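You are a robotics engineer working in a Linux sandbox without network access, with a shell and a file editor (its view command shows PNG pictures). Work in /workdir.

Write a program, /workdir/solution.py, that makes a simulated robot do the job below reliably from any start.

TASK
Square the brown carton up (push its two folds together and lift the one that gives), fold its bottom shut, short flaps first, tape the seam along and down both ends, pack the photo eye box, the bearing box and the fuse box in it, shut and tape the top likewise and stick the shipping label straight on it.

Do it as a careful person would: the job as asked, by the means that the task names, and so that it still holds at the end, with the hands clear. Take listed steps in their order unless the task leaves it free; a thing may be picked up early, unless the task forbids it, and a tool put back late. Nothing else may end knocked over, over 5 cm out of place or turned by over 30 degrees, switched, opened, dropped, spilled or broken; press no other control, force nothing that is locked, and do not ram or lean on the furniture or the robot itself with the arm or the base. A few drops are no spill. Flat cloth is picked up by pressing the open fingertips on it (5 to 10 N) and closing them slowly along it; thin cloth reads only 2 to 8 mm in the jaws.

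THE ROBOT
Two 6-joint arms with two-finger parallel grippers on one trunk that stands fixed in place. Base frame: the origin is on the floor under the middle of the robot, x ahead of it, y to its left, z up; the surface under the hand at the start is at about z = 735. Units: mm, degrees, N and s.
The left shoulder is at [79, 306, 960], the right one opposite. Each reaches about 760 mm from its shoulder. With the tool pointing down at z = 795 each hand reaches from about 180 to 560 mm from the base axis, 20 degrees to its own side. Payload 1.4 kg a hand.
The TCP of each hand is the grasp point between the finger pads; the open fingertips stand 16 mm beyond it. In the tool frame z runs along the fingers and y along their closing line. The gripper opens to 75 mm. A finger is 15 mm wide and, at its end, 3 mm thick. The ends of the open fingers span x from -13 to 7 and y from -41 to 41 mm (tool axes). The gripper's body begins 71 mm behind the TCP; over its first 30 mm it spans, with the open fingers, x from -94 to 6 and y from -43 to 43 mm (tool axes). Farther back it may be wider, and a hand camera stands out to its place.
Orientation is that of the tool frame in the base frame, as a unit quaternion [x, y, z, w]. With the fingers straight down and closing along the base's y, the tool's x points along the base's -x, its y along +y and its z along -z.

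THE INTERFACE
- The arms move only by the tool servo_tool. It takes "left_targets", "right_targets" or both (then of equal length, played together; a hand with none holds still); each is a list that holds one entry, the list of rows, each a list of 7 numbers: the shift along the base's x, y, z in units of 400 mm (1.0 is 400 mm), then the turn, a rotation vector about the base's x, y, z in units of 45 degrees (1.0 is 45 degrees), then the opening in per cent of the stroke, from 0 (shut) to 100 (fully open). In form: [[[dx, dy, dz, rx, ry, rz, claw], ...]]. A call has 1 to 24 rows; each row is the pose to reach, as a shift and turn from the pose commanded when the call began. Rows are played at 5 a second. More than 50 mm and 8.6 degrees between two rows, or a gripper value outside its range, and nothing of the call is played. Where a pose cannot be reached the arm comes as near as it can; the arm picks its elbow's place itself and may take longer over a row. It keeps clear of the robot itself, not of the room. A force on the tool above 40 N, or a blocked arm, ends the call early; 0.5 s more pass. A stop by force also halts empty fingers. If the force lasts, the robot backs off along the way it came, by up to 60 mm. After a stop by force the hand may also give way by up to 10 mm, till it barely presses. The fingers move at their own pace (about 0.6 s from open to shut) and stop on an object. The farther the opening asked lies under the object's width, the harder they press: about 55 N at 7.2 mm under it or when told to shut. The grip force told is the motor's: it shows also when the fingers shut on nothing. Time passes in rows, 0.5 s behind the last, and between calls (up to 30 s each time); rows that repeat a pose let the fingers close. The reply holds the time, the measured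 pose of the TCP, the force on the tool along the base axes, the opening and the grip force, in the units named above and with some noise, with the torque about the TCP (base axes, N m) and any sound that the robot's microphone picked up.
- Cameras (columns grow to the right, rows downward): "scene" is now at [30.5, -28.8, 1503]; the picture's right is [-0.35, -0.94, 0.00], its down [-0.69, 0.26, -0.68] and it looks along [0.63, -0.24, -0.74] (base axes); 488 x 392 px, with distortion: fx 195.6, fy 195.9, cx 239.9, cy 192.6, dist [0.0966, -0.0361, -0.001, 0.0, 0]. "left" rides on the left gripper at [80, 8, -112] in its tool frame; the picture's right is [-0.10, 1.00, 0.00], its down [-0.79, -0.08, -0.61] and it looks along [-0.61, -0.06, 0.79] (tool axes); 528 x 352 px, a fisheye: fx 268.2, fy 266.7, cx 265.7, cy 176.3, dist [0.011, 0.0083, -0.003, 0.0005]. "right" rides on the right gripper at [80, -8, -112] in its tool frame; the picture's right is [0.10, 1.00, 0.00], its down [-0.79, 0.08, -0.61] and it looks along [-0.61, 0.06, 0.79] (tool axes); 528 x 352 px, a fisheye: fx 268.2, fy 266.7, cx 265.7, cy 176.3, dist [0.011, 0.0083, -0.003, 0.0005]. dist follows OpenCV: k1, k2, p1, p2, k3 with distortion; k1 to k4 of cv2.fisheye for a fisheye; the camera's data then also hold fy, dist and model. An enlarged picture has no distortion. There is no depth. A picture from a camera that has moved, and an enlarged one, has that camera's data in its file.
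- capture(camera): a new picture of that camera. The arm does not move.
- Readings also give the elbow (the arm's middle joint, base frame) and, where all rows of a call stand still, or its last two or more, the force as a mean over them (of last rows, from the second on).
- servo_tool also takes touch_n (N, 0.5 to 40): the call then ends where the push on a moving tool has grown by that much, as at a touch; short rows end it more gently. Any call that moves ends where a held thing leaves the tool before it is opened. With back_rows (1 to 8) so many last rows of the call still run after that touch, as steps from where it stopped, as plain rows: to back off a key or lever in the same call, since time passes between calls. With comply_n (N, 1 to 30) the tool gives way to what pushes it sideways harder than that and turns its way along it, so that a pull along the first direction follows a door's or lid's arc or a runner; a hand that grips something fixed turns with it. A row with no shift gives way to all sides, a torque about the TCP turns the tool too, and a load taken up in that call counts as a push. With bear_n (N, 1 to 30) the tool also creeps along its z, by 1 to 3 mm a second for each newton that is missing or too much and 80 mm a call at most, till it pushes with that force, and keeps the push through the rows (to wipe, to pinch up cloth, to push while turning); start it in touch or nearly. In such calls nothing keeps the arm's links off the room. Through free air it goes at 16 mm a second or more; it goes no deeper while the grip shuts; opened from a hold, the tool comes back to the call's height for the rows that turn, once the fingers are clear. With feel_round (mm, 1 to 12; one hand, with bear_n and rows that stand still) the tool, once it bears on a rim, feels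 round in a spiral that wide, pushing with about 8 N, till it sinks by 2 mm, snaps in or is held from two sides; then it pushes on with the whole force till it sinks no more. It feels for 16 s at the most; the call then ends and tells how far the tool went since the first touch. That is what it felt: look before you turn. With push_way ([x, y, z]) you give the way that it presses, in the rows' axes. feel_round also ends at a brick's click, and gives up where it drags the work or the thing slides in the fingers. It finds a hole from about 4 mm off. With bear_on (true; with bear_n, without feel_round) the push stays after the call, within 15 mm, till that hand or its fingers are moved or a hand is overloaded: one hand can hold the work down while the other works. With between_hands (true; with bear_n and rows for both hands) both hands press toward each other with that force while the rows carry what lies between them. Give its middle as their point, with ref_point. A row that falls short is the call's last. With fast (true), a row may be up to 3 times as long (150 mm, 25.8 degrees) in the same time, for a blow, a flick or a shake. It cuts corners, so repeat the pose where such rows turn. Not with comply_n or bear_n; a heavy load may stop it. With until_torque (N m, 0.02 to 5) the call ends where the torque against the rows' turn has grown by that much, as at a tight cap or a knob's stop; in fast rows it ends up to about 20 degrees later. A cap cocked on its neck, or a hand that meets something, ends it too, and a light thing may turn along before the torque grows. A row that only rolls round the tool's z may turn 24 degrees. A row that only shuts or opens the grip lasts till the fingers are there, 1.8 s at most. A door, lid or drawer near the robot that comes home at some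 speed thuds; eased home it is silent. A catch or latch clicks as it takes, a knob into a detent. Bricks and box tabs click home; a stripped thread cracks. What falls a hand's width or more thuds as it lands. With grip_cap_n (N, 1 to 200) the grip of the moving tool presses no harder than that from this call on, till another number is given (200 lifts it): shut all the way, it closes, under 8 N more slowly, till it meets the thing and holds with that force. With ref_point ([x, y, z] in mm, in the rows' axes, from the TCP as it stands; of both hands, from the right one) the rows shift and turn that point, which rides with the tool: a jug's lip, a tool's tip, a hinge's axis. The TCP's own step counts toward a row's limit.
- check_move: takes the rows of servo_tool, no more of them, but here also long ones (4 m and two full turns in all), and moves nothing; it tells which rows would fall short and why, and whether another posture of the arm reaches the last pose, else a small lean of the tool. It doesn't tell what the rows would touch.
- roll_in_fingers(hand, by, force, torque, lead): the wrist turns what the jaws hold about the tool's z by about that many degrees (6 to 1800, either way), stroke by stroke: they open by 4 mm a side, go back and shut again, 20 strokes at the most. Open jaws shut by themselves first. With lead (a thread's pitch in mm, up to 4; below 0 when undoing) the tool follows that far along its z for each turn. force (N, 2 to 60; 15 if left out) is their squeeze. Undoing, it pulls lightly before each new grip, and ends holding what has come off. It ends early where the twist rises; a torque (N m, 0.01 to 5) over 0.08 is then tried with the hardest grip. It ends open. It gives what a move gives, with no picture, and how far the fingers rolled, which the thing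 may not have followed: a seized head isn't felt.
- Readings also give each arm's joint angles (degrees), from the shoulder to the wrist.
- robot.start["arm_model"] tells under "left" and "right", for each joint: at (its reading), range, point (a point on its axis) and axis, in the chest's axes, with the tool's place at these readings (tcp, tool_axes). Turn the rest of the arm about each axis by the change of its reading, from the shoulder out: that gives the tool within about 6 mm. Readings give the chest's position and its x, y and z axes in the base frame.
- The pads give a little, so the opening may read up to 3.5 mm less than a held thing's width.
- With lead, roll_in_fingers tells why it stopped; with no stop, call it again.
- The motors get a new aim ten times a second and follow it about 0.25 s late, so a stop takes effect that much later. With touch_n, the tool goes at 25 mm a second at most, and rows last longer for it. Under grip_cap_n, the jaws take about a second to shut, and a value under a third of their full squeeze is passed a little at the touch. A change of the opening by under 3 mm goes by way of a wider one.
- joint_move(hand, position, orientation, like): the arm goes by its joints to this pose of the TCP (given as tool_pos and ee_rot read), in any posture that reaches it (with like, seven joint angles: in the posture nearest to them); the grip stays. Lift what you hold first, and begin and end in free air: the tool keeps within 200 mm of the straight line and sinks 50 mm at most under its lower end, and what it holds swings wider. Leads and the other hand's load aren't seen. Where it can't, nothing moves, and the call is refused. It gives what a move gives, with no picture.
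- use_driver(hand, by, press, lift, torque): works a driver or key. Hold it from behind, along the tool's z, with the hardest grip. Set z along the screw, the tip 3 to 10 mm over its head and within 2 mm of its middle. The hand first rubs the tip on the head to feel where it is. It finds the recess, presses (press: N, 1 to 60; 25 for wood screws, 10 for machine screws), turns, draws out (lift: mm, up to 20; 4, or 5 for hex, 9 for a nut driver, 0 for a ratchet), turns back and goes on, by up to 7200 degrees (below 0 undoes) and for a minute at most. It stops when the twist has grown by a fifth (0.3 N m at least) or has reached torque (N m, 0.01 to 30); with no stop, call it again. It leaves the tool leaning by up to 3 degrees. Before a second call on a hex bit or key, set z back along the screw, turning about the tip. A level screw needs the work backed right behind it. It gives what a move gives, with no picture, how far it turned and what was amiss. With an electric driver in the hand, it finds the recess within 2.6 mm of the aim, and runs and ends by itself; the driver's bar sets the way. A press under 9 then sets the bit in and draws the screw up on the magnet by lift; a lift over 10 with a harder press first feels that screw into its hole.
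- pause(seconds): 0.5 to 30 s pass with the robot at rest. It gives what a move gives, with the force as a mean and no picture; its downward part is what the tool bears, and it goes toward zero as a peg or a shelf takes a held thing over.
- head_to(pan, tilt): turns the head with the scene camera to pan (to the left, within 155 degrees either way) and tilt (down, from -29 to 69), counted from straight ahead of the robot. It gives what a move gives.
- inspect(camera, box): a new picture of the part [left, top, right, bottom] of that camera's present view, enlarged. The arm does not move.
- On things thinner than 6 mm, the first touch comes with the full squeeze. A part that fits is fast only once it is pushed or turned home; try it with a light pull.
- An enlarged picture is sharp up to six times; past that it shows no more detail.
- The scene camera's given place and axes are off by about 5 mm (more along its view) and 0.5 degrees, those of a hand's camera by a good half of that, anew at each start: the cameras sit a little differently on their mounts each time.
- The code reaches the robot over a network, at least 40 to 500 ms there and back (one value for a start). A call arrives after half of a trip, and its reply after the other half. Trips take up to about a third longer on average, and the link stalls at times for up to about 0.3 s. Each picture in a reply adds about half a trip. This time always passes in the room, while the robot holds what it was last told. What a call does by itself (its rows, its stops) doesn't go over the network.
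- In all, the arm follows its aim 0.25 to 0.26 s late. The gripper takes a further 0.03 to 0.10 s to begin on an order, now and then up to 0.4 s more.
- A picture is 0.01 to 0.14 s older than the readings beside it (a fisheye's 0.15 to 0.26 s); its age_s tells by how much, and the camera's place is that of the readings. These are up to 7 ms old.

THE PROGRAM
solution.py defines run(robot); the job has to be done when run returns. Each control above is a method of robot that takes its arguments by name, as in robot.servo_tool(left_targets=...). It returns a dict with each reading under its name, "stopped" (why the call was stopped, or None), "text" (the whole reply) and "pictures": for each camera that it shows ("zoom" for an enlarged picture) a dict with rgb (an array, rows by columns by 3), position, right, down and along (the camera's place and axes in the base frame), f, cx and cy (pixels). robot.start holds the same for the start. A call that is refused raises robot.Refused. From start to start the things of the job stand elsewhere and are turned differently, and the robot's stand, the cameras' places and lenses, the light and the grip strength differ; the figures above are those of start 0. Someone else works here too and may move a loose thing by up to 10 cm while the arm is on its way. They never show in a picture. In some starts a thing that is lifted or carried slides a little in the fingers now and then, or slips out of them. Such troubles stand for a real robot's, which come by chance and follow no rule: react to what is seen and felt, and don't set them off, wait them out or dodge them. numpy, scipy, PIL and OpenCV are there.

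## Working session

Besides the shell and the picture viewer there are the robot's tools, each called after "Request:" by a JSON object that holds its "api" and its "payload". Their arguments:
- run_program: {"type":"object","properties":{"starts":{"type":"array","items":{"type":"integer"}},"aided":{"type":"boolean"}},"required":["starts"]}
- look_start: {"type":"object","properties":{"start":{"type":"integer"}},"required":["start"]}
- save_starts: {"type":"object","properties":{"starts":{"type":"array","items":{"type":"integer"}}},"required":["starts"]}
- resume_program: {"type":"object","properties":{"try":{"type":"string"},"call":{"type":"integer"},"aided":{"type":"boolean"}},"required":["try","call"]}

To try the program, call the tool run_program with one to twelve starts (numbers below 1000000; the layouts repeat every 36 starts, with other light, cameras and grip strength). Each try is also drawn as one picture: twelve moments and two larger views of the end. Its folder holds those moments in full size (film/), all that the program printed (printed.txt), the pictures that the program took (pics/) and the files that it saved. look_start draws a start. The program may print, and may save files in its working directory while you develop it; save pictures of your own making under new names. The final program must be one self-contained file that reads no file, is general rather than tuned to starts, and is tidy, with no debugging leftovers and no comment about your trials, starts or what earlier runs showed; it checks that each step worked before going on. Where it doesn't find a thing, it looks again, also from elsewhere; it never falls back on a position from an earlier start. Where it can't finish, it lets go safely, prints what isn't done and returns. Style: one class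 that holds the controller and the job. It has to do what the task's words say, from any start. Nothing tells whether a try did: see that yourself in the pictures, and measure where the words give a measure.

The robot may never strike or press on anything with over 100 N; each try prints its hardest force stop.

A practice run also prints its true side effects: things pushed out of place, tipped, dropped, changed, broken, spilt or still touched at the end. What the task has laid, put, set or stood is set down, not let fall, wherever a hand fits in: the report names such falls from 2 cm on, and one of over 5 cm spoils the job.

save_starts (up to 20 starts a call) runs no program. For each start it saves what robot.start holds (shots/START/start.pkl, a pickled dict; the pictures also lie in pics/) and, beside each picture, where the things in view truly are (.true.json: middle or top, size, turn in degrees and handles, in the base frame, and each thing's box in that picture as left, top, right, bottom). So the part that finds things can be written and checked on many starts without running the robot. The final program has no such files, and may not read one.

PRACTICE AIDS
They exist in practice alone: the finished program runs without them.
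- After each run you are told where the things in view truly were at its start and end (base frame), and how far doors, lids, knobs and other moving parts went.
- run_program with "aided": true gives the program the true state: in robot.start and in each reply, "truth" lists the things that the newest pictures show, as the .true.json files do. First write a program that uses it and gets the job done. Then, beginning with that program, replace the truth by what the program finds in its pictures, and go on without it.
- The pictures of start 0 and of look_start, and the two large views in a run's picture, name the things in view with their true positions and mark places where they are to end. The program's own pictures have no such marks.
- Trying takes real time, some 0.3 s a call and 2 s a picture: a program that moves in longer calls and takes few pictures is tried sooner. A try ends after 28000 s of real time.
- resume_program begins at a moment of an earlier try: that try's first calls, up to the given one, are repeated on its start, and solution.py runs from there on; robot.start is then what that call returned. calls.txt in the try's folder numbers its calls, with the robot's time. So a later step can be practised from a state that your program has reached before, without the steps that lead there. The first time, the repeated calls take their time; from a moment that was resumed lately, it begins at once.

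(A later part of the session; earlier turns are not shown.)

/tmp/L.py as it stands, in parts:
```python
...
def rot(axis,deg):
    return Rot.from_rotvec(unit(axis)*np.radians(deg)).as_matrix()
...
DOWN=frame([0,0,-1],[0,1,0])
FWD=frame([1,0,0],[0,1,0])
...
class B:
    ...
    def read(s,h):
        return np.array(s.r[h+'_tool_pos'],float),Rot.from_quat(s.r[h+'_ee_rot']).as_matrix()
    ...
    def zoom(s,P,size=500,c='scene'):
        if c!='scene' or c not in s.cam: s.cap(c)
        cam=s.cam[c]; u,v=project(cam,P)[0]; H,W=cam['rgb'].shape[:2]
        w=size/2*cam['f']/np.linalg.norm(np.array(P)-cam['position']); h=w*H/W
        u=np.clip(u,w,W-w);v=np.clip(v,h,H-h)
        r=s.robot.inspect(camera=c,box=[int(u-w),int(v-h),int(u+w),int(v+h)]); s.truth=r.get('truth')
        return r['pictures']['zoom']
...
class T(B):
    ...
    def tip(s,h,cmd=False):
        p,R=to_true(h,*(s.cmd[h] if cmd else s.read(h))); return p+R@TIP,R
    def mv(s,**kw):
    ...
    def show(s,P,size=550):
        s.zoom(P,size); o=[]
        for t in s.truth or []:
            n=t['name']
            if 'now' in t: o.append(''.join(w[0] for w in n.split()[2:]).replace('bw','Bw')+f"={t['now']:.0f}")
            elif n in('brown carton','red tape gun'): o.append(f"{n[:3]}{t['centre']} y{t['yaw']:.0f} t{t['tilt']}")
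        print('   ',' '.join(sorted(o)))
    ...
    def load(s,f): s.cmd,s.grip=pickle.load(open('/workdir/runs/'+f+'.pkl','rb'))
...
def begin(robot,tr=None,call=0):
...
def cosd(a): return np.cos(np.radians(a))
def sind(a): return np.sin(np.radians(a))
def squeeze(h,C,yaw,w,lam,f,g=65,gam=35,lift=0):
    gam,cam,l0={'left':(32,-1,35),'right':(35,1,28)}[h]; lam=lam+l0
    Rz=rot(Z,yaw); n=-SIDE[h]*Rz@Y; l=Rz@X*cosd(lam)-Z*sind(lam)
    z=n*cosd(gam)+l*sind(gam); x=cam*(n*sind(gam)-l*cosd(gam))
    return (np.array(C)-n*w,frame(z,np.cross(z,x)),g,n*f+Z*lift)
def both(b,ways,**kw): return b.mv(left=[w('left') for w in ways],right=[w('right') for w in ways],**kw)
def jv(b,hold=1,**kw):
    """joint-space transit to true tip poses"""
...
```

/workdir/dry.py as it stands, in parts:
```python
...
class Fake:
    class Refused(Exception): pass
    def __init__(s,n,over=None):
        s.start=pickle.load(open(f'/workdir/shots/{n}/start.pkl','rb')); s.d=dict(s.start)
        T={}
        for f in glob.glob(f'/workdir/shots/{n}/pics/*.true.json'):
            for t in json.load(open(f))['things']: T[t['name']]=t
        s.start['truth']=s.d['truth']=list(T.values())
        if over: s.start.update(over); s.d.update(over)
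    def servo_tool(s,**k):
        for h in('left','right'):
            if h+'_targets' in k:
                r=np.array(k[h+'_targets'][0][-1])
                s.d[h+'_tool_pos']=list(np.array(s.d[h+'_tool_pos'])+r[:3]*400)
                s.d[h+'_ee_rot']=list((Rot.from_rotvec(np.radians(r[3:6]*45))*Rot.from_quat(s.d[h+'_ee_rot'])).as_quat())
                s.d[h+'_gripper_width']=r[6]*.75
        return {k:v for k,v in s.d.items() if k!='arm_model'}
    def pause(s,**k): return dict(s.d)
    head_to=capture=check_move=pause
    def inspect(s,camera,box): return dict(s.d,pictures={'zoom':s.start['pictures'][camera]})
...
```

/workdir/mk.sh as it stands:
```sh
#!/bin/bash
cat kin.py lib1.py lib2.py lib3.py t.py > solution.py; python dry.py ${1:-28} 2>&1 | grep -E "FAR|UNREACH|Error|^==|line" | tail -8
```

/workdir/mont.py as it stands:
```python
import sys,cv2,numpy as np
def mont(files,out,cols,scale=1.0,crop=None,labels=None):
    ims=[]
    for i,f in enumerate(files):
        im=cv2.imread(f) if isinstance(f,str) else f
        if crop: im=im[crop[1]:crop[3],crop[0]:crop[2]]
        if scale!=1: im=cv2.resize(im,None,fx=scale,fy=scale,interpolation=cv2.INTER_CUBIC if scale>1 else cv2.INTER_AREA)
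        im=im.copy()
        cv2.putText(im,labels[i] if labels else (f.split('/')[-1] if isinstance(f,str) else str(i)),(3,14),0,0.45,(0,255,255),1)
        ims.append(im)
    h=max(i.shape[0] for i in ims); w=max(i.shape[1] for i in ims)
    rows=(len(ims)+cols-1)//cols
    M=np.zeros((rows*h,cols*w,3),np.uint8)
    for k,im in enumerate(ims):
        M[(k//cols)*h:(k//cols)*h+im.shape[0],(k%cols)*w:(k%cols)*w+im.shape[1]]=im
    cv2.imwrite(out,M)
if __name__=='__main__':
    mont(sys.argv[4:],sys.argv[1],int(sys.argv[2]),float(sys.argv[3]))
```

View /workdir/v/m.png

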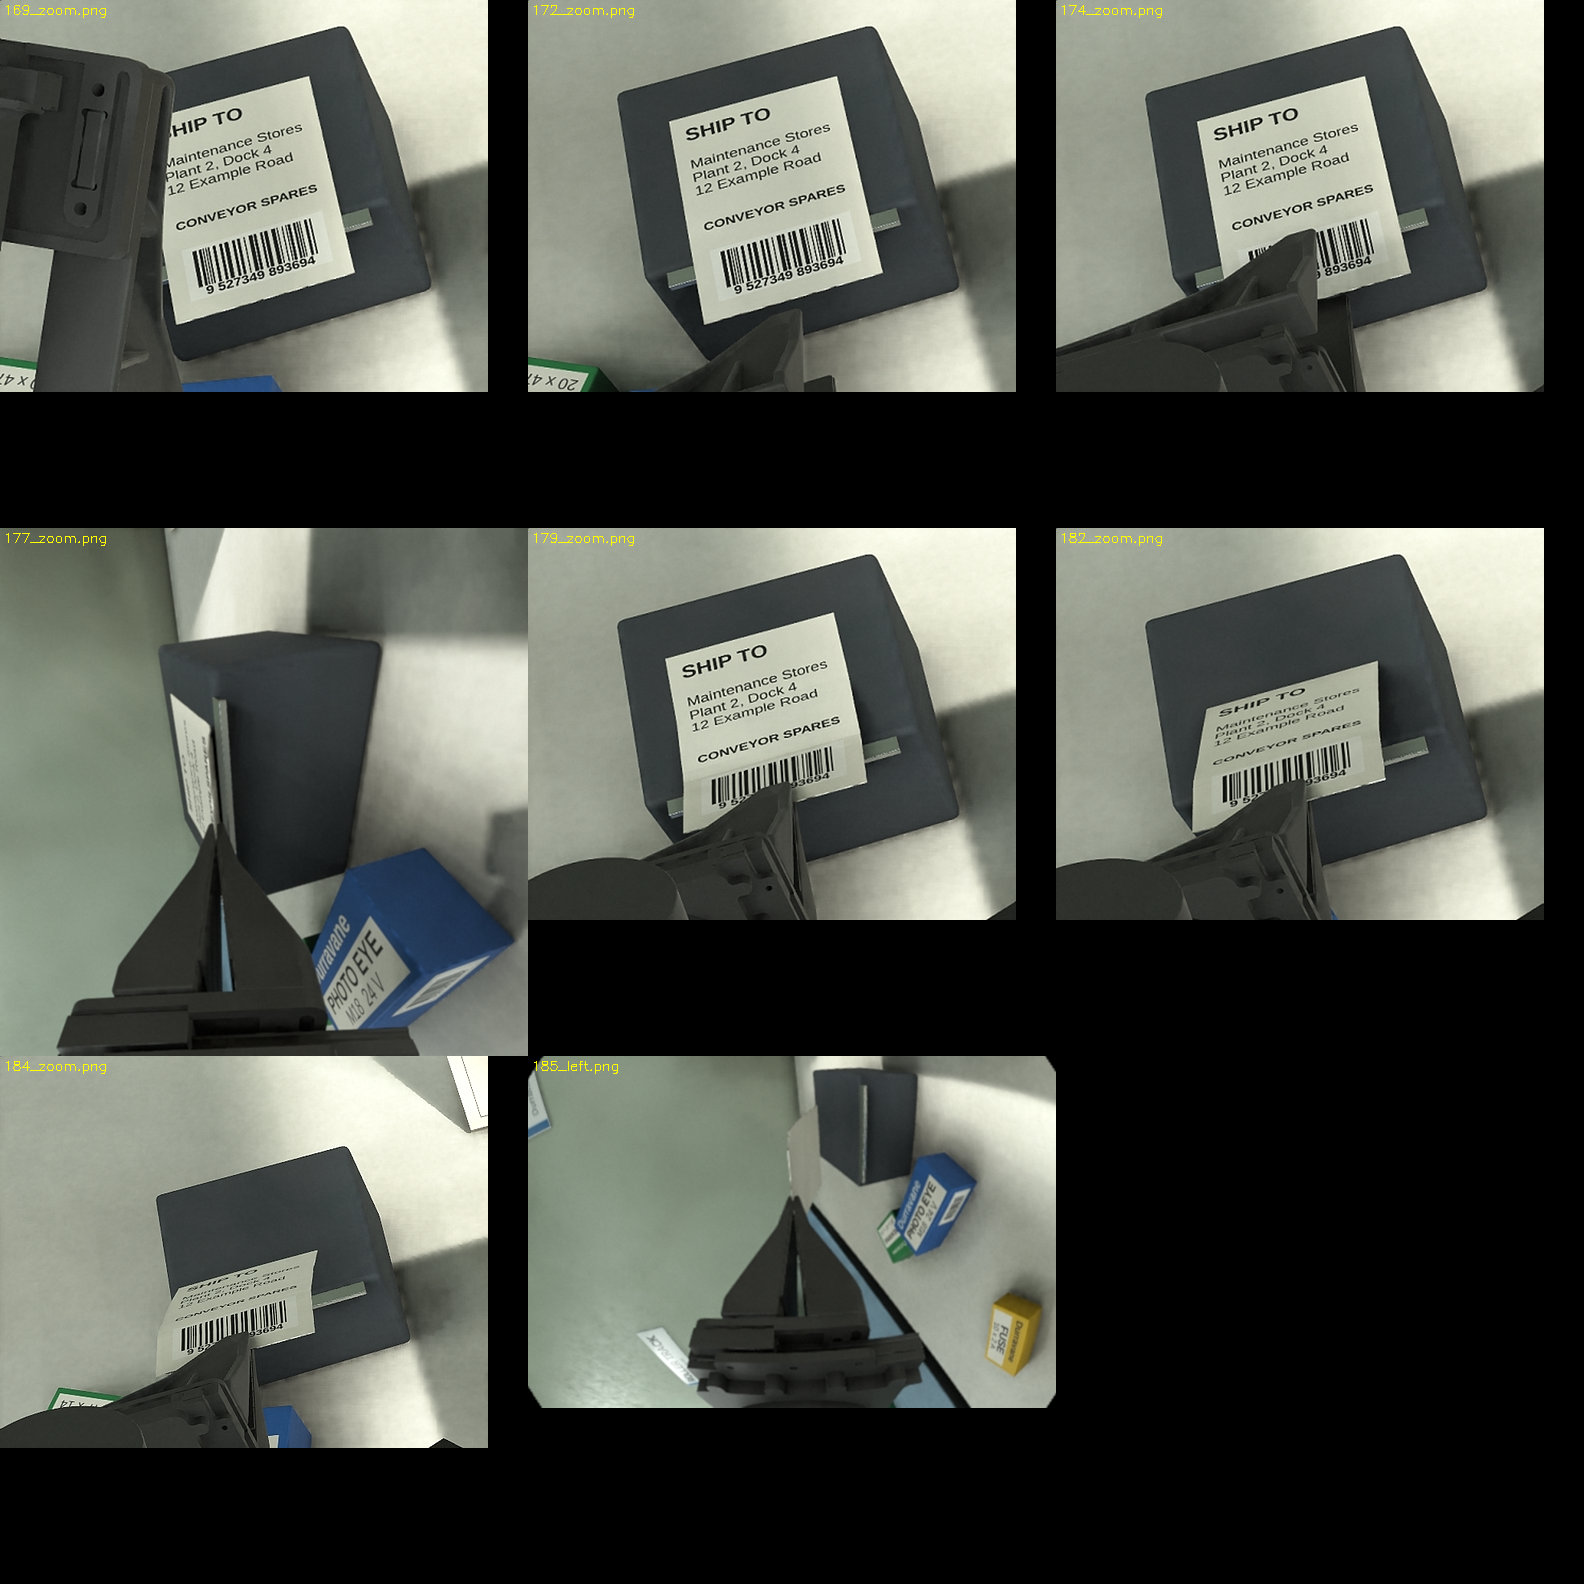

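```bash
cd /workdir
cat > t.py <<'E'
def run(robot):
    b=begin(robot,'033_start28',141)
    C=np.array([419,-121,915.4]); A=rot(Z,-35); e=A@X; n=A@Y
    def lab(): print('   ',[(t['centre'],t['yaw'],t['tilt'],t['foot_top_z']) for t in b.truth if 'shipping' in t['name']])
    p,Rc=b.cmd['right']
    try:
        t0=b.r['time_s']; r=b.robot.joint_move(hand='right',position=[float(x) for x in p+[0,0,3]],orientation=[float(x) for x in Rot.from_matrix(Rc).as_quat()]); print('JM',r['time_s']-t0,r['right_tool_pos'],p,r['stopped'],r['text'][-200:]); b.cmd['right']=(p+[0,0,3],Rc)
    except robot.Refused as x: print('refused',x)
    R=A@rot(Y,22)@FWD@rot(Z,-90); F=C+e*57
    RR=rot(Z,40)@rot(Y,-25)@DOWN
    b.mv(left=[(np.array([440,110,1010.]),)])
    jv(b,left=[(F-e*76+Z*85,R)],right=[(np.array([440,-400,1000.]),RR,0),(F+[-20,-70,60],RR,0)],hold=3); b.zoom(C,300); lab()
    b.mv(left=[(F-e*78+Z*50,R),(F-e*92+Z*30,R)],step=6,hold=2); b.zoom(C,300); lab(); b.mark()
    b.mv(right=[(F-e*12+Z*30,),(F-e*12,RR,0,-Z*5)],step=10,hold=3); b.zoom(C,300); lab()
    b.mv(left=[(F-e*99+Z*9,R)],step=6,hold=2); b.zoom(C,300); lab(); b.mark()
    b.mv(left=[(None,None,14)],hold=3); b.zoom(C,300); lab()
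    b.mv(left=[(F-e*130+Z*15,R),(F-e*170+Z*50,R)],step=6,hold=2); b.zoom(C,300); lab(); b.mark()
    b.mv(right=[(F-e*105,RR,0,-Z*5-e*2)],step=10,hold=2)
    b.mv(right=[(F-e*105+Z*30,RR,0),(C+[0,-200,80],)],hold=1); b.zoom(C,300); lab(); b.mark()
    b.end()
E
./mk.sh
```

```text
  File "/workdir/dry.py", line 26, in <module>
  File "/workdir/solution.py", line 254, in run
  File "/workdir/solution.py", line 179, in __getattr__
AttributeError: 'Fake' object has no attribute 'joint_move'
```

```bash
cd /workdir; sed -i "s/    head_to=capture=check_move=pause/    head_to=capture=check_move=joint_move=pause/" dry.py; ./mk.sh
```

```text
== call 148 
== call 152 
== call 156 
== call 159 
```

Request:
{"api": "resume_program", "payload": {"try": "033_start28", "call": 141, "aided": true}}

```text
start 28: the program ran to its end; ended at 262 s after 18 calls; force stops 0; side effects: none; picture: runs/034_start28/film.png
truly, at the start (base frame, mm): brown carton middle [411.0, -125.0, 737.0], turned -90.0 degrees; photo eye box middle [493.0, 99.0, 754.0], turned -95.0 degrees; brown carton inside top [366.0, -125.0, 813.0], turned -90.0 degrees; bearing box middle [540.0, 239.0, 750.0], turned 59.0 degrees; fuse box middle [364.0, 247.0, 748.0], turned 115.0 degrees; shipping label middle [586.0, 125.0, 810.0], turned -90.0 degrees; brown carton left bottom flap middle [326.0, -90.0, 743.0], turned to 0.0 degrees (shut 90.0, open 0.0); brown carton front bottom flap middle [322.0, -125.0, 737.0], turned to 0.0 degrees (shut 90.0, open 0.0); brown carton left wall middle [411.0, -90.0, 743.0], turned to 2.0 degrees (shut 90.0, open 0.0); brown carton back bottom flap middle [322.0, -275.0, 746.0], turned to 0.0 degrees (shut 90.0, open 0.0); brown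 carton left top flap middle [496.0, -90.0, 743.0], turned to 0.0 degrees (shut 90.0, open 0.0); brown carton back wall middle [411.0, -275.0, 746.0], turned to 178.0 degrees (shut 90.0, open 0.0); brown carton front top flap middle [500.0, -125.0, 737.0], turned to 0.0 degrees (shut 90.0, open 0.0); brown carton back top flap middle [500.0, -275.0, 746.0], turned to 0.0 degrees (shut 90.0, open 0.0); label feeder middle [612.0, 125.0, 772.0], turned -90.0 degrees
truly, at the end (base frame, mm): brown carton middle [351.0, 9.0, 861.0], turned -178.0 degrees; photo eye box middle [504.0, 191.0, 754.0], turned -104.0 degrees; brown carton inside top [354.0, -67.0, 906.0], turned -178.0 degrees; bearing box middle [546.0, 260.0, 750.0], turned 61.0 degrees; fuse box middle [364.0, 247.0, 748.0], turned 115.0 degrees; shipping label middle [351.0, -67.0, 914.0], turned -125.0 degrees; brown carton front bottom flap middle [353.0, -29.0, 912.0], turned to 90.3 degrees (shut 90.0, open 0.0); brown carton right bottom flap middle [278.0, -72.0, 907.0], turned to 92.1 degrees (shut 90.0, open 0.0); brown carton back bottom flap middle [349.0, -106.0, 912.0], turned to 90.3 degrees (shut 90.0, open 0.0); brown carton left bottom flap middle [425.0, -63.0, 907.0], turned to 91.9 degrees (shut 90.0, open 0.0); brown carton right wall middle [239.0, -72.0, 861.0], turned to 87.5 degrees (shut 90.0, open 0.0); brown carton back wall middle [351.0, -144.0, 861.0], turned to 92.5 degrees (shut 90.0, open 0.0); brown carton left wall middle [463.0, -63.0, 861.0], turned to 87.5 degrees (shut 90.0, open 0.0); brown carton right top flap middle [239.0, -72.0, 777.0], turned to -0.0 degrees (shut 90.0, open 0.0); brown carton front top flap middle [351.0, 9.0, 773.0], turned to 1.4 degrees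 (shut 90.0, open 0.0); brown carton back top flap middle [351.0, -145.0, 773.0], turned to -0.9 degrees (shut 90.0, open 0.0)
truly, parts that move: brown carton left bottom flap turns from 90 (shut) to 0 (open) degrees: 0 at the start, 0 to 91.9 on the way, 91.9 at the end; brown carton front bottom flap turns from 90 (shut) to 0 (open) degrees: 0 at the start, 0 to 90.4 on the way, 90.3 at the end; brown carton left wall turns from 90 (shut) to 0 (open) degrees: 2 at the start, 2 to 87.5 on the way, 87.5 at the end; brown carton back bottom flap turns from 90 (shut) to 0 (open) degrees: 0 at the start, 0 to 90.3 on the way, 90.3 at the end; brown carton left top flap turns from 90 (shut) to 0 (open) degrees: 0 at the start, 0 to 0 on the way, -0 at the end; brown carton back wall turns from 90 (shut) to 0 (open) degrees: 178 at the start, 92.5 to 178 on the way, 92.5 at the end; brown carton front top flap turns from 90 (shut) to 0 (open) degrees: 0 at the start, 0 to 2.4 on the way, 1.4 at the end; brown carton back top flap turns from 90 (shut) to 0 (open) degrees: 0 at the start, -0.9 to 1.2 on the way, -0.9 at the end
JM 0.8000000000000114 [391.6, -582.1, 884.7] [ 393.2 -582.3  885.8] None 2.0, 0.0, 104.5, 26.8, 59.9, -50.4]
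right_elbow: [140.0, -388.1, 1205.0]
chest position: [0.0, 0.1, 959.9]
chest axes: [[1.0, 0.0, 0.0], [0.0, 1.0, 0.0], [0.0, 0.0, 1.0]]
head pan, tilt: [-20.0, 59.8]
236s l [ 440.3  110.4 1004.8] e[ 0.  0. -5.] F[-0.  2. -4.] w0
    [([428.0, -128.0, 976.0], -125.0, 35, [945.0, 1006.0])]
243s l [ 390.7 -100.8  946.3] e[0. 0. 1.] F[ 0. -0.  1.] w0
    [([423.0, -124.0, 933.0], -125.0, 21, [914.0, 952.0])]
== call 148 
248s r [ 446.5 -148.7  915.4] e[-9. -2.  0.] F[-1. -0.  7.] w0
    [([422.0, -122.0, 933.0], -125.0, 37, [914.0, 952.0])]
249s l [384.2 -96.5 924. ] e[-0.  0. -0.] F[-1.  2.  0.] w0
    [([419.0, -120.0, 922.0], -125.0, 2, [914.0, 930.0])]
== call 152 
251s l [385.  -96.4 924.7] e[0. 1. 0.] F[1. 0. 1.] w10
    [([419.0, -120.0, 920.0], -125.0, 2, [914.0, 926.0])]
255s l [326.8 -56.6 963.6] e[ 0. -0. -2.] F[ 2. -1. -1.] w10
    [([418.0, -119.0, 914.0], -125.0, 2, [913.0, 915.0])]
== call 156 
258s r [379.6 -93.1 916.2] e[-0.  0.  1.] F[ 3. -1.  6.] w0
261s r [ 418.9 -322.6  995.5] e[-0. -2.  0.] F[-1.  1. -0.] w0
    [([351.0, -67.0, 914.0], -125.0, 0, [914.0, 915.0])]
== call 159
```

```bash
cd /workdir; python3 mont.py v/m.png 4 0.8 $(ls runs/034*/pics/*zoom.png | tail -7)
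```

```text
(no output)
```

View /workdir/v/m.png

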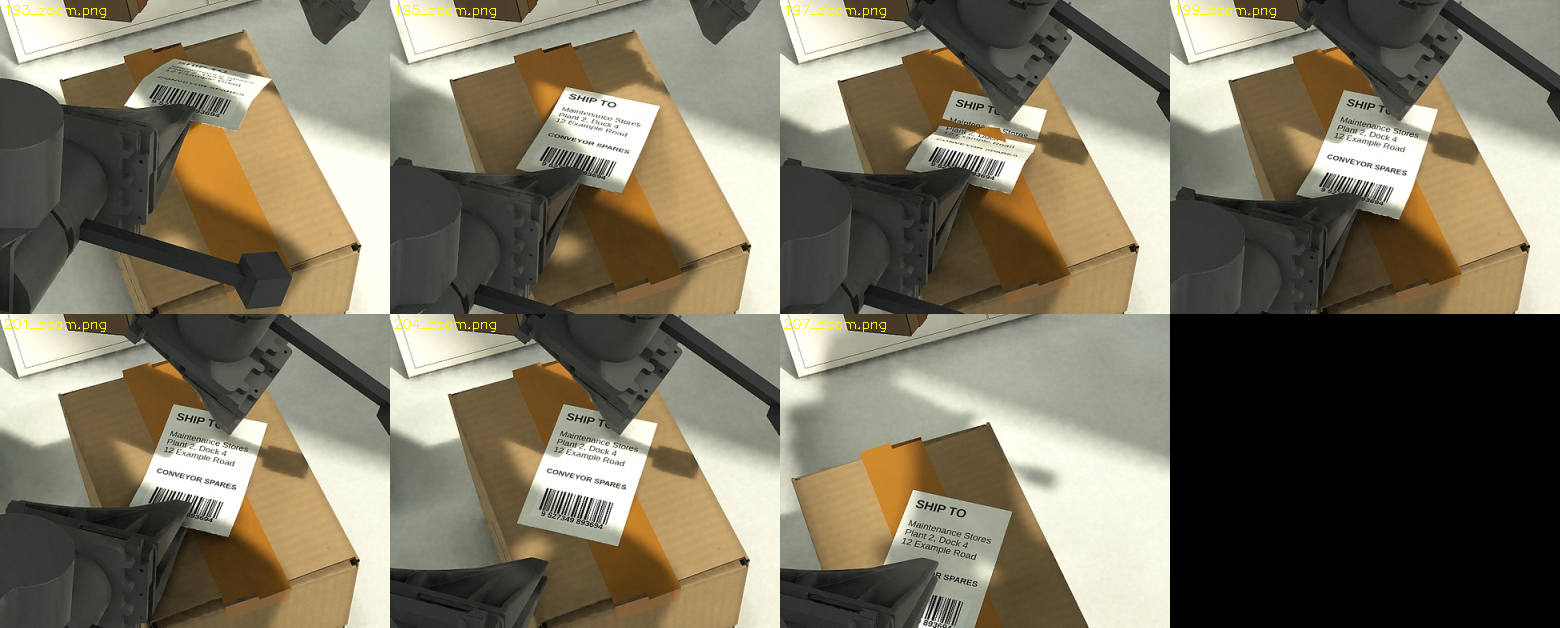

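```bash
cd /workdir
sed -n '/^def run/,$p' runs/019_start28/solution.py; cat runs/019_start28/printed.txt | cut -c1-220; sed -n '/^def run/,$p' runs/021_start28/solution.py;  sed -n '/^def run/,$p' runs/024_start28/solution.py; cat runs/024_start28/printed.txt | cut -c1-200
```

```text
def run(robot):
    b=begin(robot,'018_start28',32)
    C=np.array([419,-121,813.4]); yaw=-2
    b.mv(left=([419,70,850],rot(X,-50)@DOWN),right=([411,-310,870],),hold=0)
    S=lambda *a,**k:(lambda h:squeeze(h,*a,**k))
    both(b,[S(C+[0,0,30],yaw,160,20,0),S(C,yaw,130,0,0)],hold=1)
    both(b,[S(C,yaw,116,0,0),S(C,yaw,115,0,7)],hold=2,step=8); b.show(C); b.mark()
    def at(a): return S([C[0],C[1],735+8+78.4*cosd(a)+126*sind(a)],yaw,115,a*.92,7,lift=.6)
    both(b,[at(a) for a in range(0,46,5)],hold=1,step=15); b.show(C+[0,0,60])
    both(b,[at(a) for a in range(50,91,5)],hold=1,step=15); b.show(C+[0,0,60])
    C[2]=861
    both(b,[S(C,yaw,115,83,7),S(C,yaw,115,83,0),S(C,yaw,150,70,0)],hold=1,step=10); b.show(C+[0,0,60]); b.mark()
    b.end()
44s l [420.4  69.8 847.6] e[ 1. -0. -2.] F[ 6.  1. -3.] w0 r [ 410.9 -308.9  868.1] e[-0.  1. -2.] F[ 1. -1. -1.] w0
49s l [424.1   9.1 816.1] e[1. 0. 3.] F[ 2. -1.  4.] w48 r [ 414.7 -252.1  814.7] e[ 0. -1.  1.] F[-2.  2.  3.] w48
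52s l [421.8  -7.9 817.4] e[-1. -2.  4.] F[-1. 10.  1.] w48 r [ 414.9 -236.7  815.1] e[-0. -1.  2.] F[ 0. -6.  1.] w48
    Bw=90 bbf=0 bro[419.0, -121.0, 737.0] y-92 t0 btf=0 fbf=0 lbf=0 ltf=0 lw=90 rbf=-0 red[440.0, -536.0, 764.0] y10 t0 rtf=-0 rw=90
== call 37 
55s l [424.   -9.  890.6] e[ 1. -3.  3.] F[-2.  7. -1.] w48 r [ 416.3 -237.6  889.2] e[ 1. -2.  2.] F[-2. -5. -3.] w48
    Bw=91 bbf=0 bro[366.0, -120.0, 831.0] y-92 t41 btf=0 fbf=0 ftf=0 lbf=0 ltf=0 lw=89 rbf=-0 rtf=-0 rw=89
58s l [425.3  -8.6 873.3] e[ 2. -3.  4.] F[-3.  7. -0.] w48 r [ 416.2 -237.1  870.2] e[ 1. -1.  1.] F[-3. -6. -2.] w48
    Bw=91 bbf=0 bro[340.0, -117.0, 865.0] y-92 t83 btf=0 fbf=0 ftf=0 lbf=0 ltf=0 lw=89 rbf=-0 rtf=-0 rw=89
60s l [423.1  28.4 859.2] e[-1. -1. -2.] F[-3. -0. -0.] w48 r [ 412.6 -269.8  859.4] e[-1.  1. -2.] F[ 0. -0. -1.] w48
    Bw=92 bbf=0 bro[338.0, -117.0, 861.0] y-91 t90 btf=0 fbf=0 lbf=0 ltf=0 lw=88 rbf=-0 rtf=-0 rw=88
== call 43 
def run(robot):
    b=begin(robot,'020_start28',55)
    C=np.array([415.3,-120.3,908.5]); Rz=rot(Z,-1.3)
    def F(al,off=4,t=38,r=55,f=0):
        def w(h):
            n=-SIDE[h]*Rz@Y; u=Z*cosd(al)+n*sind(al); v=n*cosd(al)-Z*sind(al)
            return (C-n*110+u*r-v*(3.4+off),Rz@rot(X,-SIDE[h]*t)@rot(Z,-SIDE[h]*75)@DOWN,0,v*f)
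        return w
    both(b,[F(a,t=np.interp(a,[90,140],[38,30]),f=1.5) for a in range(70,141,10)],hold=2,step=15); b.show(C,400)
    robot2=b.robot; robot2.pause(seconds=15); b.show(C,400)
    both(b,[F(a,8,t=35) for a in range(130,30,-15)],hold=2,step=20); b.show(C,400)
    robot2.pause(seconds=10); b.show(C,400); b.mark()
    R0=rot(Y,-18)@DOWN
    def G(a,z=965,g=40): return (C*[1,1,0]+rot(Z,a-1.3)@[-76.7,0,z],rot(Z,90+a-1.3)@R0,g)
    b.mv(left=([400,120,990],),right=([400,-200,1020],))
    jv(b,left=([300,250,950],DOWN),right=G(0,1010))
    b.mv(right=G(0),hold=1); b.mv(right=G(0,g=0),hold=3,grip_cap_n=25)
    b.mv(right=[G(a,g=0) for a in range(0,-89,-8)],hold=2,step=12); b.show(C,450)
    b.mv(right=G(-88),hold=2);b.mv(right=G(-88,1010),hold=1); b.show(C,450); b.mark()
    b.end()
def run(robot):
    b=begin(robot,'023_start28',53)
    C=np.array([415.3,-122,908.5]); F=lambda *a,**k:crease(C,-2,*a,**k)
    both(b,[F(a) for a in (70,90,110,120,130,140,150,162)],hold=15,step=15); b.show(C,400)
    both(b,[F(a,back=5,slack=10) for a in (140,125,110,90,70,50)],hold=2,step=20); b.show(C,400); b.mark()
    R0=rot(Y,-18)@DOWN
    def G(a,z=965,g=40): return (C*[1,1,0]+rot(Z,a-1.7)@[-76.7,0,z],rot(Z,90+a-1.7)@R0,g)
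    b.mv(left=([380,60,1000],),right=([380,-240,1020],))
    jv(b,left=([300,250,950],DOWN),right=G(0,1015))
    b.mv(right=G(0),hold=1); b.mv(right=G(0,g=0),hold=3,grip_cap_n=25)
    b.mv(right=[G(a,g=0) for a in range(0,-89,-8)],hold=2,step=12)
    b.mv(right=G(-88),hold=2);b.mv(right=G(-88,1015),hold=1); b.show(C,450); b.mark()
    C=np.array([415,-121,912]); Rz=rot(Z,0)
    def F(al,off=4,t=38,r=55,f=0):
        def w(h):
            n=-SIDE[h]*Rz@Y; u=Z*cosd(al)+n*sind(al); v=n*cosd(al)-Z*sind(al)
            return (C-n*75+u*r-v*(3.4+off),Rz@rot(X,-SIDE[h]*t)@DOWN,0,v*f)
        return w
    b.mv(right=([400,-250,1015],),grip_cap_n=200)
    jv(b,left=F(0,50)('left'),right=F(0,50)('right'))
    both(b,[F(0,10)],hold=1)
    both(b,[F(a,f=min(4,a/10)) for a in range(0,41,10)],hold=2,step=10); b.show(C,400); b.mark()
    both(b,[F(a,f=6,r=50,off=2) for a in range(50,91,10)],hold=2,step=10); b.show(C,400)
    b.robot.pause(seconds=8); b.mark()
    both(b,[F(a,8) for a in range(75,10,-15)],hold=2,step=20); b.show(C,400); b.mark()
    b.end()
83s l [380.8 -17.2 863.5] e[-3.  1.  5.] F[ 1. -1.  3.] w23 r [ 375.9 -222.2  864.4] e[-1.  1.  6.] F[ 1. -1.  5.] w23
    Bw=92 bbf=0 bro[339.0, -117.0, 861.0] y-92 t90 fbf=0 ftf=0 lbf=155 ltf=-0 lw=88 rbf=155 rtf=-0 rw=88
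86s l [384.3 -10.3 930.4] e[ 0. -1. -3.] F[ 2. -1.  0.] w74 r [ 374.4 -231.   930.7] e[-2.  1. -3.] F[ 0.  0. -1.] w74
    Bw=92 bbf=0 bro[339.0, -117.0, 861.0] y-92 t90 fbf=0 ftf=0 lbf=92 ltf=-0 lw=88 rbf=92 rtf=-0 rw=88
== call 59 
87s l [378.1  59.3 995.6] e[-2. -1. -4.] F[-0. -0. -3.] w74 r [ 377.6 -239.7 1018.1] e[-2.  0. -2.] F[-6.  1. -4.] w74
92s r [ 338.6 -118.6  964.2] e[-0.  1. -1.] F[2. 1. 1.] w30
94s r [ 338.1 -119.6  964.2] e[-1.  0. -1.] F[-0. -1. -1.] w3
100s r [410.9 -45.4 964.6] e[-4. -0. -0.] F[-2. -1. -1.] w3
102s r [412.  -44.9 965.1] e[-3.  0.  0.] F[-2. -2. -1.] w30
103s r [ 413.5  -44.4 1014.5] e[-1.  1. -1.] F[-1. -3. -2.] w30
    Bw=93 bbf=0 bro[414.0, -44.0, 861.0] y-179 t90 fbf=-0 ftf=0 lbf=92 ltf=-0 lw=87 rbf=92 rtf=-0 rw=87
== call 68 
105s r [ 399.2 -250.7 1013.1] e[-1. -1. -2.] F[3. 0. 3.] w30
109s l [413.8 -32.6 968.6] e[-1.  0.  2.] F[-3.  2. -1.] w0 r [ 415.3 -209.5  965. ] e[ 0. -0. -2.] F[ 0. -0.  0.] w0
112s l [415.5 -63.4 961.1] e[ 0. 12.  2.] F[-1.  7.  4.] w0 r [ 416.1 -178.9  958.7] e[  1. -13.  -0.] F[-2. -7.  4.] w0
    Bw=93 bbf=20 bro[415.0, -43.0, 861.0] y-179 t90 btf=1 fbf=21 ftf=1 lbf=92 ltf=-0 lw=87 rbf=92 rw=87
== call 73 
115s l [416.1 -95.3 918.9] e[1. 1. 1.] F[-1.  1.  6.] w0 r [ 416.4 -147.5  916.4] e[ 1. -1. -1.] F[ 1. -1.  6.] w0
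    Bw=93 bbf=86 bro[415.0, -42.0, 861.0] y-179 t90 btf=-0 fbf=80 ftf=2 lbf=92 ltf=-0 lw=87 rbf=92 rw=87
== call 76 
126s l [415.7 -50.1 964.1] e[ 1. -1. -4.] F[ 2. -1.  0.] w0 r [ 414.1 -192.8  968.2] e[-1. -0.  0.] F[-1.  1.  0.] w0
    Bw=93 bbf=50 bro[414.0, -42.0, 861.0] y-179 t90 btf=0 fbf=47 ftf=2 lbf=92 ltf=-0 lw=87 rbf=92 rw=87
== call 78 
```

```bash
cd /workdir; cat > t.py <<'E'
def run(robot):
    b=begin(robot,'031_start28',123)
    C=np.array([419,-121,861.]); yaw=2
    S=lambda *a,**k:(lambda h:squeeze(h,*a,**k))
    jv(b,left=S(C+[0,0,60],yaw,170,20,0)('left'),right=S(C+[0,0,60],yaw,170,20,0)('right'))
    for h0,h1 in ((126,113.4),(113.4,54.4)):
        C[2]=735+h0
        both(b,[S(C,yaw,105,0,0)],hold=1)
        both(b,[S(C,yaw,80,0,0),S(C,yaw,79,0,7)],hold=2,step=8)
        def at(a): return S([C[0],C[1],735+10+h0*cosd(a)+h1*sind(a)],yaw,79,a*.92,7,lift=.8)
        both(b,[at(a) for a in range(0,91,5)],hold=1,step=15); b.show(C)
        C[2]=735+h1
        both(b,[S(C,yaw,79,83,7),S(C,yaw,79,83,0),S(C,yaw,112,70,0)],hold=1,step=10); b.show(C); b.mark()
    both(b,[S(C+[0,0,100],yaw,170,50,0)],hold=1)
    jv(b,left=([330,90,950],rot(Y,-80)@DOWN,100),right=([330,-330,950],rot(Y,-80)@DOWN,0),hold=2)
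    b.zoom([300,90,950],300); b.zoom([300,-330,950],300); b.show(C); b.mark()
    b.end()
E
./mk.sh
```

```text
== call 137 
UNREACHABLE right 18 [ 297.9 -334.5  984.3] [-25.6 -79.5 174.5  -0.3  26.5  -3.3]
  File "/workdir/dry.py", line 26, in <module>
  File "/workdir/solution.py", line 262, in run
  File "/workdir/solution.py", line 218, in jv
  File "/workdir/solution.py", line 98, in path
    j=int(np.argmin(m)); print('UNREACHABLE',h,j,rows[h][j][0],ik(h,*rows[h][j][:2])[0]); raise RuntimeError('reach')
RuntimeError: reach
```

```bash
cd /workdir; python - <<'E'
s=open('t.py').read()
s=s.replace("left=([330,90,950],rot(Y,-80)@DOWN,100),right=([330,-330,950],rot(Y,-80)@DOWN,0)","left=([480,130,1050],rot(Z,-20)@rot(Y,-110)@DOWN,100),right=([480,-300,1050],rot(Z,20)@rot(Y,-110)@DOWN,0)").replace("b.zoom([300,90,950],300); b.zoom([300,-330,950],300)","b.zoom([420,150,1020],300); b.zoom([420,-320,1020],300)")
open('t.py','w').write(s)
E
./mk.sh
```

```text
== call 137 
UNREACHABLE left 21 [ 450.5  134.2 1059.5] [-24.7   8.5 154.8 -96.9   4.2   0.3]
  File "/workdir/dry.py", line 26, in <module>
  File "/workdir/solution.py", line 262, in run
  File "/workdir/solution.py", line 218, in jv
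  File "/workdir/solution.py", line 98, in path
    j=int(np.argmin(m)); print('UNREACHABLE',h,j,rows[h][j][0],ik(h,*rows[h][j][:2])[0]); raise RuntimeError('reach')
RuntimeError: reach
```

```bash
cd /workdir; sed -i 's/\[480,130,1050\]/[560,110,1100]/; s/\[480,-300,1050\]/[560,-200,1100]/; s/rot(Y,-110)/rot(Y,-100)/g; s/\[420,150,1020\]/[500,130,1090]/; s/\[420,-320,1020\]/[500,-220,1090]/' t.py; ./mk.sh
```

```text
== call 131 
== call 137 
== call 142 
```

Request:
{"api": "resume_program", "payload": {"try": "031_start28", "call": 123, "aided": true}}

```text
start 28: the program ran to its end; ended at 253 s after 19 calls; force stops 0; side effects: none; picture: runs/035_start28/film.png
truly, at the start (base frame, mm): brown carton middle [411.0, -125.0, 737.0], turned -90.0 degrees; photo eye box middle [493.0, 99.0, 754.0], turned -95.0 degrees; brown carton inside top [366.0, -125.0, 813.0], turned -90.0 degrees; bearing box middle [540.0, 239.0, 750.0], turned 59.0 degrees; fuse box middle [364.0, 247.0, 748.0], turned 115.0 degrees; shipping label middle [586.0, 125.0, 810.0], turned -90.0 degrees; brown carton left bottom flap middle [326.0, -90.0, 743.0], turned to 0.0 degrees (shut 90.0, open 0.0); brown carton front bottom flap middle [322.0, -125.0, 737.0], turned to 0.0 degrees (shut 90.0, open 0.0); brown carton left wall middle [411.0, -90.0, 743.0], turned to 2.0 degrees (shut 90.0, open 0.0); brown carton back bottom flap middle [322.0, -275.0, 746.0], turned to 0.0 degrees (shut 90.0, open 0.0); brown carton left top flap middle [496.0, -90.0, 743.0], turned to 0.0 degrees (shut 90.0, open 0.0); brown carton back wall middle [411.0, -275.0, 746.0], turned to 178.0 degrees (shut 90.0, open 0.0); brown carton front top flap middle [500.0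, -125.0, 737.0], turned to 0.0 degrees (shut 90.0, open 0.0); brown carton back top flap middle [500.0, -275.0, 746.0], turned to 0.0 degrees (shut 90.0, open 0.0); label feeder middle [612.0, 125.0, 772.0], turned -90.0 degrees
truly, at the end (base frame, mm): brown carton middle [413.0, -45.0, 787.0], turned 1.0 degrees; photo eye box middle [504.0, 191.0, 754.0], turned -104.0 degrees; brown carton inside top [414.0, -122.0, 743.0], turned 1.0 degrees; bearing box middle [546.0, 260.0, 750.0], turned 61.0 degrees; fuse box middle [364.0, 247.0, 748.0], turned 115.0 degrees; shipping label middle [586.0, 125.0, 810.0], turned -90.0 degrees; brown carton right top flap middle [529.0, -120.0, 872.0], turned to -0.0 degrees (shut 90.0, open 0.0); brown carton back top flap middle [422.0, -198.0, 876.0], turned to 1.0 degrees (shut 90.0, open 0.0); brown carton front top flap middle [413.0, -45.0, 876.0], turned to 0.4 degrees (shut 90.0, open 0.0); brown carton right wall middle [529.0, -120.0, 787.0], turned to 87.5 degrees (shut 90.0, open 0.0); label feeder middle [612.0, 125.0, 772.0], turned -90.0 degrees; brown carton back wall middle [422.0, -198.0, 787.0], turned to 92.5 degrees (shut 90.0, open 0.0); brown carton left top flap middle [306.0, -124.0, 872.0], turned to 1.3 degrees (shut 90.0, open 0.0); brown carton right bottom flap middle [491.0, -122.0, 741.0], turned to 90.0 degrees (shut 90.0, open 0.0); carton leaflet middle [815.0, -220.0, 868.0], turned -90.0 degrees; brown carton back bottom flap middle [421.0, -160.0, 737.0], turned to 90.1 degrees (shut 90.0, open 0.0)
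truly, parts that move: brown carton left bottom flap turns from 90 (shut) to 0 (open) degrees: 0 at the start, 0 to 91.9 on the way, 90 at the end; brown carton front bottom flap turns from 90 (shut) to 0 (open) degrees: 0 at the start, 0 to 90.4 on the way, 90.3 at the end; brown carton left wall turns from 90 (shut) to 0 (open) degrees: 2 at the start, 2 to 87.5 on the way, 87.5 at the end; brown carton back bottom flap turns from 90 (shut) to 0 (open) degrees: 0 at the start, 0 to 90.3 on the way, 90.1 at the end; brown carton left top flap turns from 90 (shut) to 0 (open) degrees: 0 at the start, 0 to 1.3 on the way, 1.3 at the end; brown carton back wall turns from 90 (shut) to 0 (open) degrees: 178 at the start, 92.5 to 178 on the way, 92.5 at the end; brown carton front top flap turns from 90 (shut) to 0 (open) degrees: 0 at the start, 0 to 0.5 on the way, 0.4 at the end; brown carton back top flap turns from 90 (shut) to 0 (open) degrees: 0 at the start, 0 to 1.2 on the way, 1 at the end
222s l [414.6 -16.7 862.1] e[-1. -1.  1.] F[-0.  0.  1.] w49 r [ 423.6 -226.7  860.6] e[ 1. -1. -0.] F[ 2. -3. -1.] w49
225s l [415.9 -42.3 863.4] e[-0. -0.  2.] F[-2. 10.  1.] w49 r [ 421.8 -200.9  860.6] e[ 0. -1. -0.] F[ 1. -7. -1.] w49
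230s l [420.8 -43.8 864.6] e[ 5. -2.  6.] F[-3.  8.  0.] w49 r [ 422.5 -201.4  858.8] e[ 1. -1.  0.] F[ 3. -9. -2.] w49
    Bw=92 bbf=90 bro[420.0, -45.0, 863.0] y-162 t92 btf=1 fbf=90 ftf=0 lbf=91 ltf=1 lw=88 rbf=91 rtf=-0 rw=88
232s l [413.   -8.8 845. ] e[-2.  0. -3.] F[ 2. -0. -0.] w49 r [ 421.  -231.9  846.1] e[-2.  1. -2.] F[1. 1. 0.] w49
    Bw=92 bbf=90 bro[416.0, -43.0, 849.0] y-89 t93 btf=1 fbf=90 ftf=0 lbf=91 ltf=1 lw=88 rtf=-0 rw=88
== call 131 
236s l [416.4 -15.2 849.2] e[1. 1. 1.] F[0. 0. 0.] w49 r [ 423.2 -225.8  847.8] e[ 1.  0. -1.] F[-1.  2.  3.] w49
238s l [413.7 -43.1 849.8] e[-3. -1.  1.] F[-2.  8.  1.] w49 r [ 423.6 -201.8  850.8] e[ 2. -2.  2.] F[ 2. -7.  0.] w49
243s l [415.5 -44.5 804.5] e[-1. -2.  5.] F[-3.  8.  0.] w49 r [ 425.7 -202.   801.6] e[ 4. -2.  2.] F[-2. -6.  0.] w49
    Bw=92 bbf=90 bro[416.0, -46.0, 806.0] y0 t91 btf=1 fbf=90 ftf=0 lbf=90 lw=88 rbf=90 rtf=-0 rw=88
246s l [413.2  -8.6 786. ] e[-2.  0. -3.] F[ 2. -1. -1.] w49 r [ 421.7 -232.2  786.7] e[-1.  1. -3.] F[ 1.  0. -2.] w49
    Bw=92 bbf=90 bro[413.0, -45.0, 787.0] y1 t90 btf=1 fbf=90 ftf=0 lbf=90 lw=88 rbf=90 rtf=-0 rw=88
== call 137 
248s l [411.2  46.7 888.5] e[-2. -2. -1.] F[ 0. -2.  1.] w49 r [ 423.2 -289.1  886.9] e[-2.  2. -3.] F[ 1.  0. -1.] w49
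    Bw=92 bbf=90 bro[413.0, -45.0, 787.0] y1 t90 btf=1 ftf=0 ltf=1 rbf=90 rtf=-0 rw=88
== call 142
```

```bash
cd /workdir; python3 mont.py v/m.png 4 0.8 $(ls runs/035*/pics/*zoom.png | tail -7)
```

```text
(no output)
```

View /workdir/v/m.png

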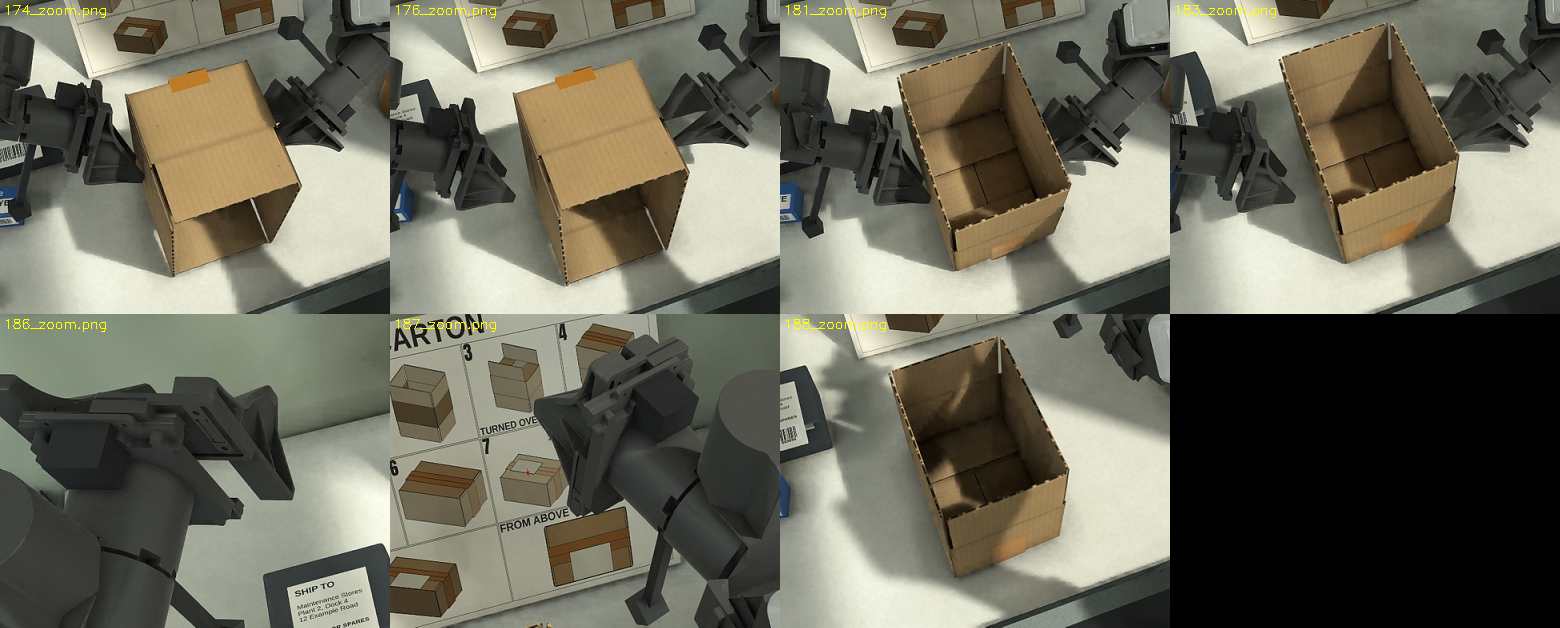

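```bash
cd /workdir
cat > /tmp/s.py <<'E'
exec(open('/tmp/L.py').read())
import json
z=json.load(open('runs/033_start28/pics/177_zoom.json')); c=json.load(open('runs/033_start28/pics/176_left.json'))
print({k:v for k,v in z.items()}); 
A=np.array([c['right'],c['down'],c['along']]).T
At=np.array([[-.1,1,0],[-.79,-.08,-.61],[-.61,-.06,.79]]).T
R=At@A.T
for n,(u,v) in dict(tipR=(223,298),kneeR=(238,340),shR=(322,440),baseR=(325,470),tipL=(210,298),kneeL=(196,345),shL=(113,438),baseL=(115,462)).items():
    d=np.array(z['along'])+np.array(z['right'])*(u-z['cx'])/z['f']+np.array(z['down'])*(v-z['cy'])/z['f']
    d=R@d; o=np.array([80,8,-112.])
    for x in (7,-10): print(n,x,o+d*(x-80)/d[0]-[0,0,16],end='   ')
    print()
E
python /tmp/s.py; python3 mont.py v/m.png 2 1.5 runs/035*/pics/186_zoom.png start0/pics/000_left.png
```

```text
{'position': [410.8, 41.7, 861.3], 'right': [-0.2693, 0.0502, -0.9618], 'down': [-0.5719, 0.7952, 0.2016], 'along': [0.7749, 0.6044, -0.1853], 'f': 363.2, 'cx': 216.1, 'cy': 344.6, 'age_s': 0.233}
tipR 7 [ 7.   3.6 -3.9]   tipR -10 [-10.    2.6  25. ]   
kneeR 7 [  7.    8.1 -31.9]   kneeR -10 [-10.    8.2  -9.6]   
shR 7 [  7.   26.1 -73.7]   shR -10 [-10.   30.4 -61.1]   
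baseR 7 [  7.   25.  -81.7]   baseR -10 [-10.   28.9 -70.9]   
tipL 7 [ 7.  -1.6 -3. ]   tipL -10 [-10.   -3.8  26.1]   
kneeL 7 [  7.   -5.9 -32.8]   kneeL -10 [-10.   -9.2 -10.7]   
shL 7 [  7.  -25.9 -69.1]   shL -10 [-10.  -33.8 -55.4]   
baseL 7 [  7.  -23.8 -76.3]   baseL -10 [-10.  -31.1 -64.3]   
```

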